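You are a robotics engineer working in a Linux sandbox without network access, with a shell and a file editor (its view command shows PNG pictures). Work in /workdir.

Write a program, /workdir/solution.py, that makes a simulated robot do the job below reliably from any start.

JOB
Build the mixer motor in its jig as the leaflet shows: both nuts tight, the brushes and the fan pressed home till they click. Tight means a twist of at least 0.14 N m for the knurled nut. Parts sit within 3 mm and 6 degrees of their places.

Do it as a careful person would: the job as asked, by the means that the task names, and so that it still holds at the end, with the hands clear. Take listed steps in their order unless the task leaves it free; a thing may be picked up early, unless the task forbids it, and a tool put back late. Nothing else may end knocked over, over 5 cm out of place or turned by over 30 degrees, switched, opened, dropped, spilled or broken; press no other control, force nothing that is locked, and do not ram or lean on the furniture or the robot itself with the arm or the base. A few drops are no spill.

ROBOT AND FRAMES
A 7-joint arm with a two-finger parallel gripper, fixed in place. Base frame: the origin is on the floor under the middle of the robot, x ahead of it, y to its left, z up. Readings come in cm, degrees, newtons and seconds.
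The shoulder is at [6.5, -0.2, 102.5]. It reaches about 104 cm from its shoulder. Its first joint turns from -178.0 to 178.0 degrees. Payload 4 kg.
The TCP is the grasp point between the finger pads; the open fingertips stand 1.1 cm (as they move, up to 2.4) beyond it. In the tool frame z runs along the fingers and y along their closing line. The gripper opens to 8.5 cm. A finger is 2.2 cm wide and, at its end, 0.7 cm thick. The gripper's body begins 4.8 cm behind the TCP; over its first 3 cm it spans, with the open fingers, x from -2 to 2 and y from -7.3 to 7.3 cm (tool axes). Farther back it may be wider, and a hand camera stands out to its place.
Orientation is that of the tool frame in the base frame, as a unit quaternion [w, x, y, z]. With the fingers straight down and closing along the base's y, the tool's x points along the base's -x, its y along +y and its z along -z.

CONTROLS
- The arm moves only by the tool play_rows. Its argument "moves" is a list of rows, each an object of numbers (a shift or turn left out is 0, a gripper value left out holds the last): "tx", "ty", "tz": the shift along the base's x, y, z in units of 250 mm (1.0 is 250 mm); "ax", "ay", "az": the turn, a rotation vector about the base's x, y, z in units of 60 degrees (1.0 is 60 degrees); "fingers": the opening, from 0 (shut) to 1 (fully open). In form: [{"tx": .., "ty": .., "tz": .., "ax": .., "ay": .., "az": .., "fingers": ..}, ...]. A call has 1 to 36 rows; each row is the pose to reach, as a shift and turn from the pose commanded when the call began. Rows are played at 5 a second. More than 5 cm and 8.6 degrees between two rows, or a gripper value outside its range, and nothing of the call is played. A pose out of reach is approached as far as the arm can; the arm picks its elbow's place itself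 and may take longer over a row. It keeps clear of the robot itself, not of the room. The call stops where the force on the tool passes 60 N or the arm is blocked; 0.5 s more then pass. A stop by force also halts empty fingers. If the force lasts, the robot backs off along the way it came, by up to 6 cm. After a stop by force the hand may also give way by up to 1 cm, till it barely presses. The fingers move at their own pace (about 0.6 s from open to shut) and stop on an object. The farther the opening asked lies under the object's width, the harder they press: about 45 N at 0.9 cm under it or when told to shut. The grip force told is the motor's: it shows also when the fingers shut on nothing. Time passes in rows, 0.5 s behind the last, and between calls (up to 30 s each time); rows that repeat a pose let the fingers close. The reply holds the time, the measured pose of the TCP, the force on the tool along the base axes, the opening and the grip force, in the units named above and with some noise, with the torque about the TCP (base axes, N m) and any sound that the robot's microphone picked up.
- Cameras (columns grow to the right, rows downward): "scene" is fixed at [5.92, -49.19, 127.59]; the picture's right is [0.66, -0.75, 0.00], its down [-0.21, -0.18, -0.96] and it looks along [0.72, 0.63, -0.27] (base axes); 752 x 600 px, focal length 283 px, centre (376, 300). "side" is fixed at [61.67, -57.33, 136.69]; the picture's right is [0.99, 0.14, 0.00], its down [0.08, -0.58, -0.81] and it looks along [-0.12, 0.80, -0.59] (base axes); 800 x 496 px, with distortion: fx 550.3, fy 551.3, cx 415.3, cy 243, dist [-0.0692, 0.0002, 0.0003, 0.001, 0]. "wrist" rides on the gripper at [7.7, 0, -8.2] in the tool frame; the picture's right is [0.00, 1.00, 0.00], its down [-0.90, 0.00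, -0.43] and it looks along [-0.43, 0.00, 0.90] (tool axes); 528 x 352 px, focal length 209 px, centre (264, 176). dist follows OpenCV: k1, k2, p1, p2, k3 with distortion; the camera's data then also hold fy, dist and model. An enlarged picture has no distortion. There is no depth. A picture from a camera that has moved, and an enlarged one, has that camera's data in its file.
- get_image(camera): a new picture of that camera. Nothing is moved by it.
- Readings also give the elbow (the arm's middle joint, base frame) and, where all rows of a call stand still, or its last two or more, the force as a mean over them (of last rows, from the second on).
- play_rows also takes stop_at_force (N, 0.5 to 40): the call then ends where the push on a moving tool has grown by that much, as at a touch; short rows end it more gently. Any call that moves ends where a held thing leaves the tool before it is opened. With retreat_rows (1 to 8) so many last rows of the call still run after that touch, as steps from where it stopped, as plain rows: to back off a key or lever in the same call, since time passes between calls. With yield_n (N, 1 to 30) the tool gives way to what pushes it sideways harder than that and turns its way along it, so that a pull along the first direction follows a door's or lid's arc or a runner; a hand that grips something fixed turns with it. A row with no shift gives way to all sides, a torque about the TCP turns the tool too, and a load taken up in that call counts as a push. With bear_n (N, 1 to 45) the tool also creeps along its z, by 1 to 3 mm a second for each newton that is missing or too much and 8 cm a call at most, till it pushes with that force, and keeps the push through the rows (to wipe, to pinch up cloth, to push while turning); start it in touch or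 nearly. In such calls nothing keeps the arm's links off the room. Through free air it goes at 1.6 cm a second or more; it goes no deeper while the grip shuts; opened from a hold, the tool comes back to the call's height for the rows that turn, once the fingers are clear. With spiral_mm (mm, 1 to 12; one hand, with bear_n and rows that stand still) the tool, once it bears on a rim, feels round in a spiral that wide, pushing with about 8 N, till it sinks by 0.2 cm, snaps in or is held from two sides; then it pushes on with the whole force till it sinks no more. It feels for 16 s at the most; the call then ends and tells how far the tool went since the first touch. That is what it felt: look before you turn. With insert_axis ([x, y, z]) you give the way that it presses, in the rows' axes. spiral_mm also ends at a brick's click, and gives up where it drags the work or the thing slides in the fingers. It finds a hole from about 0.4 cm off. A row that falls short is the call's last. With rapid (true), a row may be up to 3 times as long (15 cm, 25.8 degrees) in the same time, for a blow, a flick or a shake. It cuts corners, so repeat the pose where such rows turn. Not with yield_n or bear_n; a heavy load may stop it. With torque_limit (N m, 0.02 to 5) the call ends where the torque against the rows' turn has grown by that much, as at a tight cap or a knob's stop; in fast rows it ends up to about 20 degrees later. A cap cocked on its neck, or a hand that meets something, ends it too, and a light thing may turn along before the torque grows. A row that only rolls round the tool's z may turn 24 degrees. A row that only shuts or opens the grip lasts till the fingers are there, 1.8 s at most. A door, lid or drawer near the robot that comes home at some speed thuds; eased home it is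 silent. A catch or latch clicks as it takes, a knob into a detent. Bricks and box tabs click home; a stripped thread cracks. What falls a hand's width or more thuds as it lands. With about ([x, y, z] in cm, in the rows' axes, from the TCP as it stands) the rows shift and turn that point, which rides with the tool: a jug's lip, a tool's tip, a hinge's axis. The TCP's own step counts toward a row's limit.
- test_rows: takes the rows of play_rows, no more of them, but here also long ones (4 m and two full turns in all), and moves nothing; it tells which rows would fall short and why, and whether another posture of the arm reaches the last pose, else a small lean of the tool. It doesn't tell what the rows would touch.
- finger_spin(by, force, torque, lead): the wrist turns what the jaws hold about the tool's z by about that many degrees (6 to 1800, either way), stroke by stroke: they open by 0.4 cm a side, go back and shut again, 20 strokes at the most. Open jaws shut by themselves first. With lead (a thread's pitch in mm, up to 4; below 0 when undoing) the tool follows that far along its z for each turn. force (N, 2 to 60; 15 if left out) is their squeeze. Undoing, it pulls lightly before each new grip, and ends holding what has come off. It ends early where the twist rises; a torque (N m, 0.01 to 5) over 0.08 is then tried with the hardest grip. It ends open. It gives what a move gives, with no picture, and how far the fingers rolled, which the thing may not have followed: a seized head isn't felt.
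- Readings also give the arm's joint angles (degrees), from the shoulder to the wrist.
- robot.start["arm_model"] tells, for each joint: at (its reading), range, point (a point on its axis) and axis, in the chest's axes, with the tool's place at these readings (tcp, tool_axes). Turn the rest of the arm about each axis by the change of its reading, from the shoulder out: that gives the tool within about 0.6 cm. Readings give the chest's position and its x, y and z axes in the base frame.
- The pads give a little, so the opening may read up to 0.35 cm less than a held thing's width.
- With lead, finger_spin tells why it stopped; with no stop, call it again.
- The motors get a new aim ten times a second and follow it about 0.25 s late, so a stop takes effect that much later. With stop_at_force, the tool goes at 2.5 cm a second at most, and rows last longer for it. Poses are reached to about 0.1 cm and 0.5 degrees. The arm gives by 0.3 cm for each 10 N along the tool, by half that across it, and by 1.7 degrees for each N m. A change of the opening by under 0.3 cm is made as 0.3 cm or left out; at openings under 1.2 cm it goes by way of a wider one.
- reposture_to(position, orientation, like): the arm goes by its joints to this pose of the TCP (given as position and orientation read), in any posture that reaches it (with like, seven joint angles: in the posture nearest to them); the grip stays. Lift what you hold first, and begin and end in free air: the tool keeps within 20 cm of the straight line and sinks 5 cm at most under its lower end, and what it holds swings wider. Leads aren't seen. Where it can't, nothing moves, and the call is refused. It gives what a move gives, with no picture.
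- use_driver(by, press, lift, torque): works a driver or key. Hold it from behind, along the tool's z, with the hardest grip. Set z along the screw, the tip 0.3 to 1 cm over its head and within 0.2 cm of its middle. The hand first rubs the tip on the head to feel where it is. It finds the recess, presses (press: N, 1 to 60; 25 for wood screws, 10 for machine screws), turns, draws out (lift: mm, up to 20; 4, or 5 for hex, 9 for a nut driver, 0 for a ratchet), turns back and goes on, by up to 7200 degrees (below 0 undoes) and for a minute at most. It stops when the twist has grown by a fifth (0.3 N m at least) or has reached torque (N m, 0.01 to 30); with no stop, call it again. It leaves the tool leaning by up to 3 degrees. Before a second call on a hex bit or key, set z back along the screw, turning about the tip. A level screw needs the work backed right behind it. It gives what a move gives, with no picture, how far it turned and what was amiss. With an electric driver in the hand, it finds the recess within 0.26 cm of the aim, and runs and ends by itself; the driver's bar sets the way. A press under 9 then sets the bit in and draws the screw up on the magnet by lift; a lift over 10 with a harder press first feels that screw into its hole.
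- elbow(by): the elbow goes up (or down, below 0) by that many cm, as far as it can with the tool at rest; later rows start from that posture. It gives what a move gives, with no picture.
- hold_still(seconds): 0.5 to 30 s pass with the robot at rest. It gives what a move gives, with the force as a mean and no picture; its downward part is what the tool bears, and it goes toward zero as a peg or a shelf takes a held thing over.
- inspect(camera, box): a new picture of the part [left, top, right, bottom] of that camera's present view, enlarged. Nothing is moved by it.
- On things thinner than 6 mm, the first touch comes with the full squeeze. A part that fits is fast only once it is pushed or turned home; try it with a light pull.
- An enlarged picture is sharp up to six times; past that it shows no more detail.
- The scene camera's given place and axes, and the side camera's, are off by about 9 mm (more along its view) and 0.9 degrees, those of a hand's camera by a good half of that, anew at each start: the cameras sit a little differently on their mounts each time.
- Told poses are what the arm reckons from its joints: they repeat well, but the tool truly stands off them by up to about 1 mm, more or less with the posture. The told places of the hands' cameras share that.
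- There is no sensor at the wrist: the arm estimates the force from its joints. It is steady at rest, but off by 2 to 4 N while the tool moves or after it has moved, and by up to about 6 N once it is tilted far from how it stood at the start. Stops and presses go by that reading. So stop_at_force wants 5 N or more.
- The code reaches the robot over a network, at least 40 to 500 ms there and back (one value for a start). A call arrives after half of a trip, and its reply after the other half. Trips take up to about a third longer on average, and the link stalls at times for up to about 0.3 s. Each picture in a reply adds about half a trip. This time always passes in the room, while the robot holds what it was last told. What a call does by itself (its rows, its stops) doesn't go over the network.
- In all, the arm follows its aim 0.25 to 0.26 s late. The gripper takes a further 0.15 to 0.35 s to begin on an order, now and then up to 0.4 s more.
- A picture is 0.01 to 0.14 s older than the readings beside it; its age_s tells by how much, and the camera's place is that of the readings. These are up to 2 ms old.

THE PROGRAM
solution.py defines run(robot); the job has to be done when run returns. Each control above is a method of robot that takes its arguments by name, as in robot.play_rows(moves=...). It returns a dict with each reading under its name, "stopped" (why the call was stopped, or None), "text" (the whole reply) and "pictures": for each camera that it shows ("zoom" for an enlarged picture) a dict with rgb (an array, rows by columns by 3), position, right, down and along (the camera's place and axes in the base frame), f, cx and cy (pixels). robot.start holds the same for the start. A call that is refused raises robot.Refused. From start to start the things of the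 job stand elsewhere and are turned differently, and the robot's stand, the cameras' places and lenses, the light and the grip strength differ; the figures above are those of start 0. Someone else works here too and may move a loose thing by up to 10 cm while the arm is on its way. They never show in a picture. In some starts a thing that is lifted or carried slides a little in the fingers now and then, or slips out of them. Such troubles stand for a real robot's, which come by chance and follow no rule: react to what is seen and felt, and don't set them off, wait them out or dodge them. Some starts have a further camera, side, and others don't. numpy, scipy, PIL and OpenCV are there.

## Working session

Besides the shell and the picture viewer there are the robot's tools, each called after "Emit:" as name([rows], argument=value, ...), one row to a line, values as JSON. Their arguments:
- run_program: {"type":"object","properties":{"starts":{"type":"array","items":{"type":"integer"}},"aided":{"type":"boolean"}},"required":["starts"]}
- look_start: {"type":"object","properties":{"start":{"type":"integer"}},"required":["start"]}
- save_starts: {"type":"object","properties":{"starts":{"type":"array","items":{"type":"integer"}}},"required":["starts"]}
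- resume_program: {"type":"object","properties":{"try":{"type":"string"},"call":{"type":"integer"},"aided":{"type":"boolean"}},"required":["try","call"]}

Start 0 reads:
clock: 0.0
position: [25.29, 38.34, 101.41]
orientation: [0.0, -0.001, 1.0, 0.0]
ft_force: [0.0, 0.0, 0.0]
torque: [0.0, 0.0, 0.0]
width: 8.52
grip_force: 0.0
joint angles: [62.9, 18.2, -0.3, 90.4, 0.1, 71.4, 116.9]
elbow: [12.51, 11.5, 142.4]
chest position: [0.01, 0.01, 102.47]
chest axes: [[1.0, -0.0002, 0.0], [0.0002, 1.0, 0.0], [0.0, 0.0, 1.0]]
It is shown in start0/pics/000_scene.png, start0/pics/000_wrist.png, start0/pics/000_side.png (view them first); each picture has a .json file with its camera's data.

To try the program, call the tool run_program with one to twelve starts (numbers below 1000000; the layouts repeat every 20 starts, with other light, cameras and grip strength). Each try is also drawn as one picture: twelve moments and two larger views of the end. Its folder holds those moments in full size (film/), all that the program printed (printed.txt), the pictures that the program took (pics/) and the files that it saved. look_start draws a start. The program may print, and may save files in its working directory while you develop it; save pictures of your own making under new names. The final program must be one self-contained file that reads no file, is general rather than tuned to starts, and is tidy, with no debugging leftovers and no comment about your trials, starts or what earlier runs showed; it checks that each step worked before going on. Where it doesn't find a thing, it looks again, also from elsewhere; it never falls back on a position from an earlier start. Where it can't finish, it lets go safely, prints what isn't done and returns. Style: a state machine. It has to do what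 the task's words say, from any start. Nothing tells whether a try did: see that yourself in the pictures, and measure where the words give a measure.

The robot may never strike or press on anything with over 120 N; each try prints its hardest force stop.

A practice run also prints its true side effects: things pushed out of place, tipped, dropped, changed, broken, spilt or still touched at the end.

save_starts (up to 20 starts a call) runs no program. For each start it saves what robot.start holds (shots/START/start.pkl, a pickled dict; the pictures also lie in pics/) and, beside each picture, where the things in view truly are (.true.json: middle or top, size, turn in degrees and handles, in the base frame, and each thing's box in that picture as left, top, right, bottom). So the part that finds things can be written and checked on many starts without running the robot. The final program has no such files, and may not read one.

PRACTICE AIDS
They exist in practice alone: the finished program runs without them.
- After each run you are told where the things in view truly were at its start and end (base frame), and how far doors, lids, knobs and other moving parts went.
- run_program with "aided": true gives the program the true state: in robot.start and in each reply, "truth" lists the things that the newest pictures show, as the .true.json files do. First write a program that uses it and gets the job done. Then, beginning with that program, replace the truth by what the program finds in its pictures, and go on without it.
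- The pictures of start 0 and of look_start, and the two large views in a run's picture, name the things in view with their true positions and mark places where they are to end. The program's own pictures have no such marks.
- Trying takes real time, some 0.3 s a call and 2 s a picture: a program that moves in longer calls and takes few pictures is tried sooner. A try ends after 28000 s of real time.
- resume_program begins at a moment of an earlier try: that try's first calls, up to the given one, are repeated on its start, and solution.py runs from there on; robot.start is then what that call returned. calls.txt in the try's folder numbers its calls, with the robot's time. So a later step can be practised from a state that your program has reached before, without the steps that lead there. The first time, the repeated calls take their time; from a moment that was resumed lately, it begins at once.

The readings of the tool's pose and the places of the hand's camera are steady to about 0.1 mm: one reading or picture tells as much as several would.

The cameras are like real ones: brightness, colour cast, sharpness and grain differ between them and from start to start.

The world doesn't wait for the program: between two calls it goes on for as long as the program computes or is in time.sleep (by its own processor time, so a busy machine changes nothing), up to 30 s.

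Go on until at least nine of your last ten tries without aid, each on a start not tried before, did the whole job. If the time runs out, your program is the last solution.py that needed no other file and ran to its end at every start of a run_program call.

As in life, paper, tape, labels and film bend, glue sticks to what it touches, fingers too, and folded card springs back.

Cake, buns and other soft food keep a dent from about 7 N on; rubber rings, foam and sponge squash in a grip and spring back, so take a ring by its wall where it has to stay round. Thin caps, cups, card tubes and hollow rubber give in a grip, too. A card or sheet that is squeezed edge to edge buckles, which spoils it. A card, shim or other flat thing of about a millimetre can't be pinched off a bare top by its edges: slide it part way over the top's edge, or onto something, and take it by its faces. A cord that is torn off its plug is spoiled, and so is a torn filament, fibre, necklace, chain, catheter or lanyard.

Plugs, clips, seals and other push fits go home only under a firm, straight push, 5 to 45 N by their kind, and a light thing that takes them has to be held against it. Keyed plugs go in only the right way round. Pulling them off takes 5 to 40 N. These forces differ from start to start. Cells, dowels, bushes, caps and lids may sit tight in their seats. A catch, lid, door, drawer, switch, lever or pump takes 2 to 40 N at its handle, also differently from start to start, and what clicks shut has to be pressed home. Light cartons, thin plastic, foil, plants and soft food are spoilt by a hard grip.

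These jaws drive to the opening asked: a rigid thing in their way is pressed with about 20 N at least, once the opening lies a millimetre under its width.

```bash
cd /workdir; ls -laR . | head -50; cat start0/pics/*.json; nproc; python3 -c "import sys; print(sys.version)"; pip list 2>/dev/null
```

```text
.:
total 16
drwxr-xr-x  4 agent agent 4096 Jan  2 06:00 .
drwxr-xr-x 22 root  root  4096 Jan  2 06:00 ..
drwxr-xr-x  2 agent agent 4096 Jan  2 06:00 pics
drwxr-xr-x  3 agent agent 4096 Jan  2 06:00 start0

./pics:
total 8
drwxr-xr-x 2 agent agent 4096 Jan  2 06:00 .
drwxr-xr-x 4 agent agent 4096 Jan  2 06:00 ..

./start0:
total 12
drwxr-xr-x 3 agent agent 4096 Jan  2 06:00 .
drwxr-xr-x 4 agent agent 4096 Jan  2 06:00 ..
drwxr-xr-x 2 agent agent 4096 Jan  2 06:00 pics

./start0/pics:
total 1420
drwxr-xr-x 2 agent agent   4096 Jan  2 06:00 .
drwxr-xr-x 3 agent agent   4096 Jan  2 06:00 ..
-rw-r--r-- 1 agent agent    196 Jan  1  1970 000_scene.json
-rw-r--r-- 1 agent agent 600693 Jan  1  1970 000_scene.png
-rw-r--r-- 1 agent agent    273 Jan  1  1970 000_side.json
-rw-r--r-- 1 agent agent 530240 Jan  1  1970 000_side.png
-rw-r--r-- 1 agent agent    193 Jan  1  1970 000_wrist.json
-rw-r--r-- 1 agent agent 295914 Jan  1  1970 000_wrist.png
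{"position": [5.92, -49.19, 127.59], "right": [0.6584, -0.7527, 0.0], "down": [-0.2067, -0.1808, -0.9615], "along": [0.7237, 0.6331, -0.2747], "f": 283.2, "cx": 376.0, "cy": 300.0, "age_s": 0.023}{"position": [61.67, -57.33, 136.69], "right": [0.9896, 0.1436, 0.0], "down": [0.0847, -0.5837, -0.8075], "along": [-0.1159, 0.7992, -0.5898], "f": 550.3, "cx": 415.3, "cy": 243.0, "fy": 551.3, "dist": [-0.0692, 0.0002, 0.0003, 0.001, 0], "model": "radial", "age_s": 0.033}{"position": [17.74, 38.33, 109.68], "right": [-0.0017, 1.0, 0.0007], "down": [0.9026, 0.0012, 0.4304], "along": [0.4304, 0.0014, -0.9026], "f": 208.7, "cx": 264.0, "cy": 176.0, "age_s": 0.045}2
3.13.15 (main, Aug  5 2026, 12:25:43) [GCC 15.3.0]
```

View /workdir/start0/pics/000_scene.png

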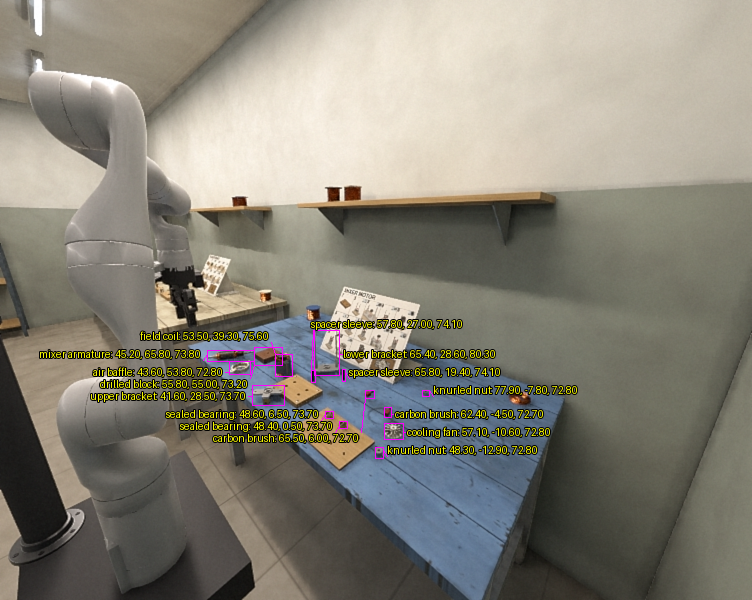

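View /workdir/start0/pics/000_wrist.png

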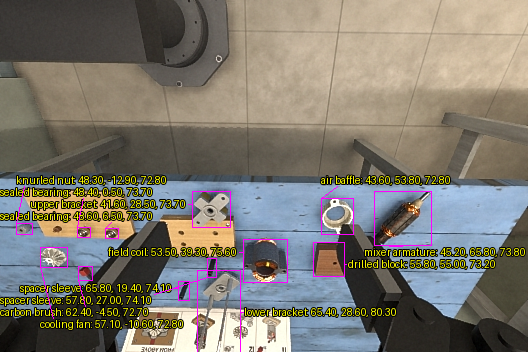

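View /workdir/start0/pics/000_side.png

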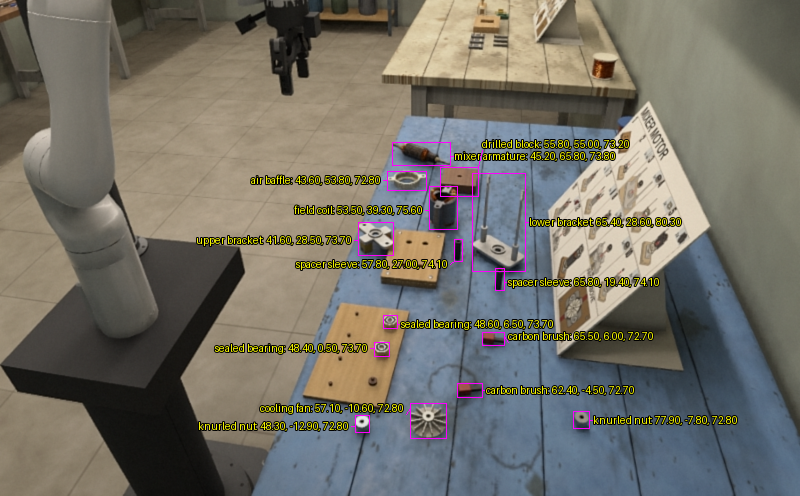

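Emit:
save_starts(starts=[0,1,2,3,4,5,6,7,8,9,10,11,12,13,14,15,16,17,18,19])

```text
shots/0: start.pkl, pics/000_scene.true.json, pics/000_wrist.true.json, pics/000_side.true.json
shots/1: start.pkl, pics/000_scene.true.json, pics/000_wrist.true.json, pics/000_side.true.json
shots/2: start.pkl, pics/000_scene.true.json, pics/000_wrist.true.json, pics/000_side.true.json
shots/3: start.pkl, pics/000_scene.true.json, pics/000_wrist.true.json, pics/000_side.true.json
shots/4: start.pkl, pics/000_scene.true.json, pics/000_wrist.true.json, pics/000_side.true.json
shots/5: start.pkl, pics/000_scene.true.json, pics/000_wrist.true.json, pics/000_side.true.json
shots/6: start.pkl, pics/000_scene.true.json, pics/000_wrist.true.json, pics/000_side.true.json
shots/7: start.pkl, pics/000_scene.true.json, pics/000_wrist.true.json, pics/000_side.true.json
shots/8: start.pkl, pics/000_scene.true.json, pics/000_wrist.true.json, pics/000_side.true.json
shots/9: start.pkl, pics/000_scene.true.json, pics/000_wrist.true.json, pics/000_side.true.json
shots/10: start.pkl, pics/000_scene.true.json, pics/000_wrist.true.json, pics/000_side.true.json
shots/11: start.pkl, pics/000_scene.true.json, pics/000_wrist.true.json, pics/000_side.true.json
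shots/12: start.pkl, pics/000_scene.true.json, pics/000_wrist.true.json, pics/000_side.true.json
shots/13: start.pkl, pics/000_scene.true.json, pics/000_wrist.true.json, pics/000_side.true.json
shots/14: start.pkl, pics/000_scene.true.json, pics/000_wrist.true.json, pics/000_side.true.json
shots/15: start.pkl, pics/000_scene.true.json, pics/000_wrist.true.json, pics/000_side.true.json
shots/16: start.pkl, pics/000_scene.true.json, pics/000_wrist.true.json, pics/000_side.true.json
shots/17: start.pkl, pics/000_scene.true.json, pics/000_wrist.true.json, pics/000_side.true.json
shots/18: start.pkl, pics/000_scene.true.json, pics/000_wrist.true.json, pics/000_side.true.json
shots/19: start.pkl, pics/000_scene.true.json, pics/000_wrist.true.json, pics/000_side.true.json
```

```bash
cd /workdir; ls -R shots | head -40; python3 -c "
import numpy, scipy, cv2, PIL
print(numpy.__version__, scipy.__version__, cv2.__version__, PIL.__version__)
import pickle
d=pickle.load(open('shots/0/start.pkl','rb'))
for k,v in d.items():
    if k=='pictures':
        for c,p in v.items(): print(c,{a:(b if a!='rgb' else b.shape) for a,b in p.items()})
    else: print(k,':',v)
"; cat shots/0/pics/*side*.true.json; free -g
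```

```text
shots:
0
1
10
11
12
13
14
15
16
17
18
19
2
3
4
5
6
7
8
9

shots/0:
pics
start.pkl

shots/0/pics:
000_scene.json
000_scene.png
000_scene.true.json
000_side.json
000_side.png
000_side.true.json
000_wrist.json
000_wrist.png
000_wrist.true.json

shots/1:
pics
start.pkl
2.3.5 1.16.1 4.12.0 12.3.0
stopped : None
text : clock: 0.0
position: [25.29, 38.34, 101.41]
orientation: [0.0, -0.001, 1.0, 0.0]
ft_force: [0.0, 0.0, 0.0]
torque: [0.0, 0.0, 0.0]
width: 8.52
grip_force: 0.0
joint angles: [62.9, 18.2, -0.3, 90.4, 0.1, 71.4, 116.9]
elbow: [12.51, 11.5, 142.4]
chest position: [0.01, 0.01, 102.47]
chest axes: [[1.0, -0.0002, 0.0], [0.0002, 1.0, 0.0], [0.0, 0.0, 1.0]]
clock : 0.0
position : [25.29, 38.34, 101.41]
orientation : [0.0, -0.001, 1.0, 0.0]
ft_force : [0.0, 0.0, 0.0]
torque : [0.0, 0.0, 0.0]
width : 8.52
grip_force : 0.0
joint angles : [62.9, 18.2, -0.3, 90.4, 0.1, 71.4, 116.9]
elbow : [12.51, 11.5, 142.4]
chest position : [0.01, 0.01, 102.47]
chest axes : [[1.0, -0.0002, 0.0], [0.0002, 1.0, 0.0], [0.0, 0.0, 1.0]]
scene {'position': array([  5.92, -49.19, 127.59]), 'right': array([ 0.6584, -0.7527,  0.    ]), 'down': array([-0.2067, -0.1808, -0.9615]), 'along': array([ 0.7237,  0.6331, -0.2747]), 'f': 283.2, 'cx': 376.0, 'cy': 300.0, 'age_s': 0.023, 'rgb': (600, 752, 3)}
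wrist {'position': array([ 17.74,  38.33, 109.68]), 'right': array([-1.7e-03,  1.0e+00,  7.0e-04]), 'down': array([0.9026, 0.0012, 0.4304]), 'along': array([ 0.4304,  0.0014, -0.9026]), 'f': 208.7, 'cx': 264.0, 'cy': 176.0, 'age_s': 0.045, 'rgb': (352, 528, 3)}
side {'position': array([ 61.67, -57.33, 136.69]), 'right': array([0.9896, 0.1436, 0.    ]), 'down': array([ 0.0847, -0.5837, -0.8075]), 'along': array([-0.1159,  0.7992, -0.5898]), 'f': 550.3, 'cx': 415.3, 'cy': 243.0, 'fy': 551.3, 'dist': array([-0.0692,  0.0002,  0.0003,  0.001 ,  0.    ]), 'model': 'radial', 'age_s': 0.033, 'rgb': (496, 800, 3)}
arm_model : {'at': [62.91, 18.25, -0.28, 90.41, 0.07, 71.38, 116.89], 'range': [[-175.0, 175.0], [-126.0, 126.0], [-175.0, 175.0], [2.0, 145.0], [-175.0, 175.0], [-117.0, 117.0], [-175.0, 175.0]], 'point': [[6.0, 0.0, -12.84], [6.48, -0.25, 0.0], [10.05, 5.33, 19.98], [12.48, 11.48, 39.96], [20.81, 29.4, 33.29], [25.32, 38.36, 29.9], [25.29, 38.36, 13.16]], 'axis': [[0.0, 0.0, 1.0], [-0.8903, 0.4554, 0.0], [-0.1426, -0.2788, -0.9497], [-0.8924, 0.4513, 0.0015], [-0.4271, -0.8457, 0.32], [-0.8926, 0.4509, 0.0005], [0.0007, 0.0004, 1.0]], 'slides': [False, False, False, False, False, False, False], 'tcp': [25.28, 38.36, -1.05], 'tool_axes': [[-1.0, -0.0016, 0.0007], [-0.0016, 1.0, -0.0004], [-0.0007, -0.0004, -1.0]]}
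{"time_s": 0.0, "things": [{"name": "lower bracket", "centre": [65.4, 28.6, 80.3], "size": [9.6, 5.0, 16.7], "yaw": -40.0, "tilt": 0, "foot_top_z": [72.0, 88.7], "box": [472, 173, 525, 271]}, {"name": "sealed bearing", "centre": [48.6, 6.5, 73.7], "size": [2.2, 2.2, 0.7], "yaw": -92.0, "tilt": 0, "foot_top_z": [73.4, 74.1], "box": [383, 315, 397, 328]}, {"name": "mixer armature", "centre": [45.2, 65.8, 73.8], "size": [3.6, 3.6, 17.7], "yaw": 61.0, "tilt": 90, "foot_top_z": [72.0, 75.6], "box": [392, 142, 450, 165]}, {"name": "air baffle", "centre": [43.6, 53.8, 72.8], "size": [9.2, 6.1, 1.7], "yaw": 18.0, "tilt": 0, "foot_top_z": [72.0, 73.7], "box": [387, 171, 426, 190]}, {"name": "field coil", "centre": [53.5, 39.3, 75.6], "size": [9.2, 5.5, 7.2], "yaw": -100.0, "tilt": 0, "foot_top_z": [72.0, 79.2], "box": [429, 186, 457, 229]}, {"name": "upper bracket", "centre": [41.6, 28.5, 73.7], "size": [9.4, 6.4, 3.5], "yaw": -44.0, "tilt": 0, "foot_top_z": [72.0, 75.5], "box": [358, 222, 393, 255]}, {"name": "sealed bearing", "centre": [48.4, 0.5, 73.7], "size": [2.2, 2.2, 0.7], "yaw": -92.0, "tilt": 0, "foot_top_z": [73.4, 74.1], "box": [374, 342, 389, 356]}, {"name": "spacer sleeve", "centre": [65.8, 19.4, 74.1], "size": [1.2, 1.2, 4.2], "yaw": -167.0, "tilt": 0, "foot_top_z": [72.0, 76.2], "box": [495, 268, 504, 290]}, {"name": "spacer sleeve", "centre": [57.8, 27.0, 74.1], "size": [1.2, 1.2, 4.2], "yaw": -179.0, "tilt": 0, "foot_top_z": [72.0, 76.2], "box": [454, 239, 462, 261]}, {"name": "knurled nut", "centre": [77.9, -7.8, 72.8], "size": [2.0, 2.0, 1.6], "yaw": -47.0, "tilt": 0, "foot_top_z": [72.0, 73.6], "box": [573, 411, 589, 428]}, {"name": "carbon brush", "centre": [65.5, 6.0, 72.7], "size": [1.4, 1.4, 3.4], "yaw": -93.0, "tilt": 90, "foot_top_z": [72.0, 73.4], "box":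 [482, 332, 504, 345]}, {"name": "knurled nut", "centre": [48.3, -12.9, 72.8], "size": [2.0, 2.0, 1.6], "yaw": 24.0, "tilt": 0, "foot_top_z": [72.0, 73.6], "box": [355, 415, 369, 432]}, {"name": "carbon brush", "centre": [62.4, -4.5, 72.7], "size": [1.4, 1.4, 3.4], "yaw": -75.0, "tilt": 90, "foot_top_z": [72.0, 73.4], "box": [457, 383, 482, 397]}, {"name": "cooling fan", "centre": [57.1, -10.6, 72.8], "size": [5.0, 5.0, 1.6], "yaw": 50.0, "tilt": 0, "foot_top_z": [72.0, 73.6], "box": [410, 403, 446, 438]}, {"name": "drilled block", "centre": [55.8, 55.0, 73.2], "size": [8.0, 8.0, 2.4], "yaw": -90.0, "tilt": 0, "foot_top_z": [72.0, 74.4], "box": [440, 167, 478, 196]}]}               total        used        free      shared  buff/cache   available
Mem:               3           0           3           0           0           3
Swap:              0           0           0
```

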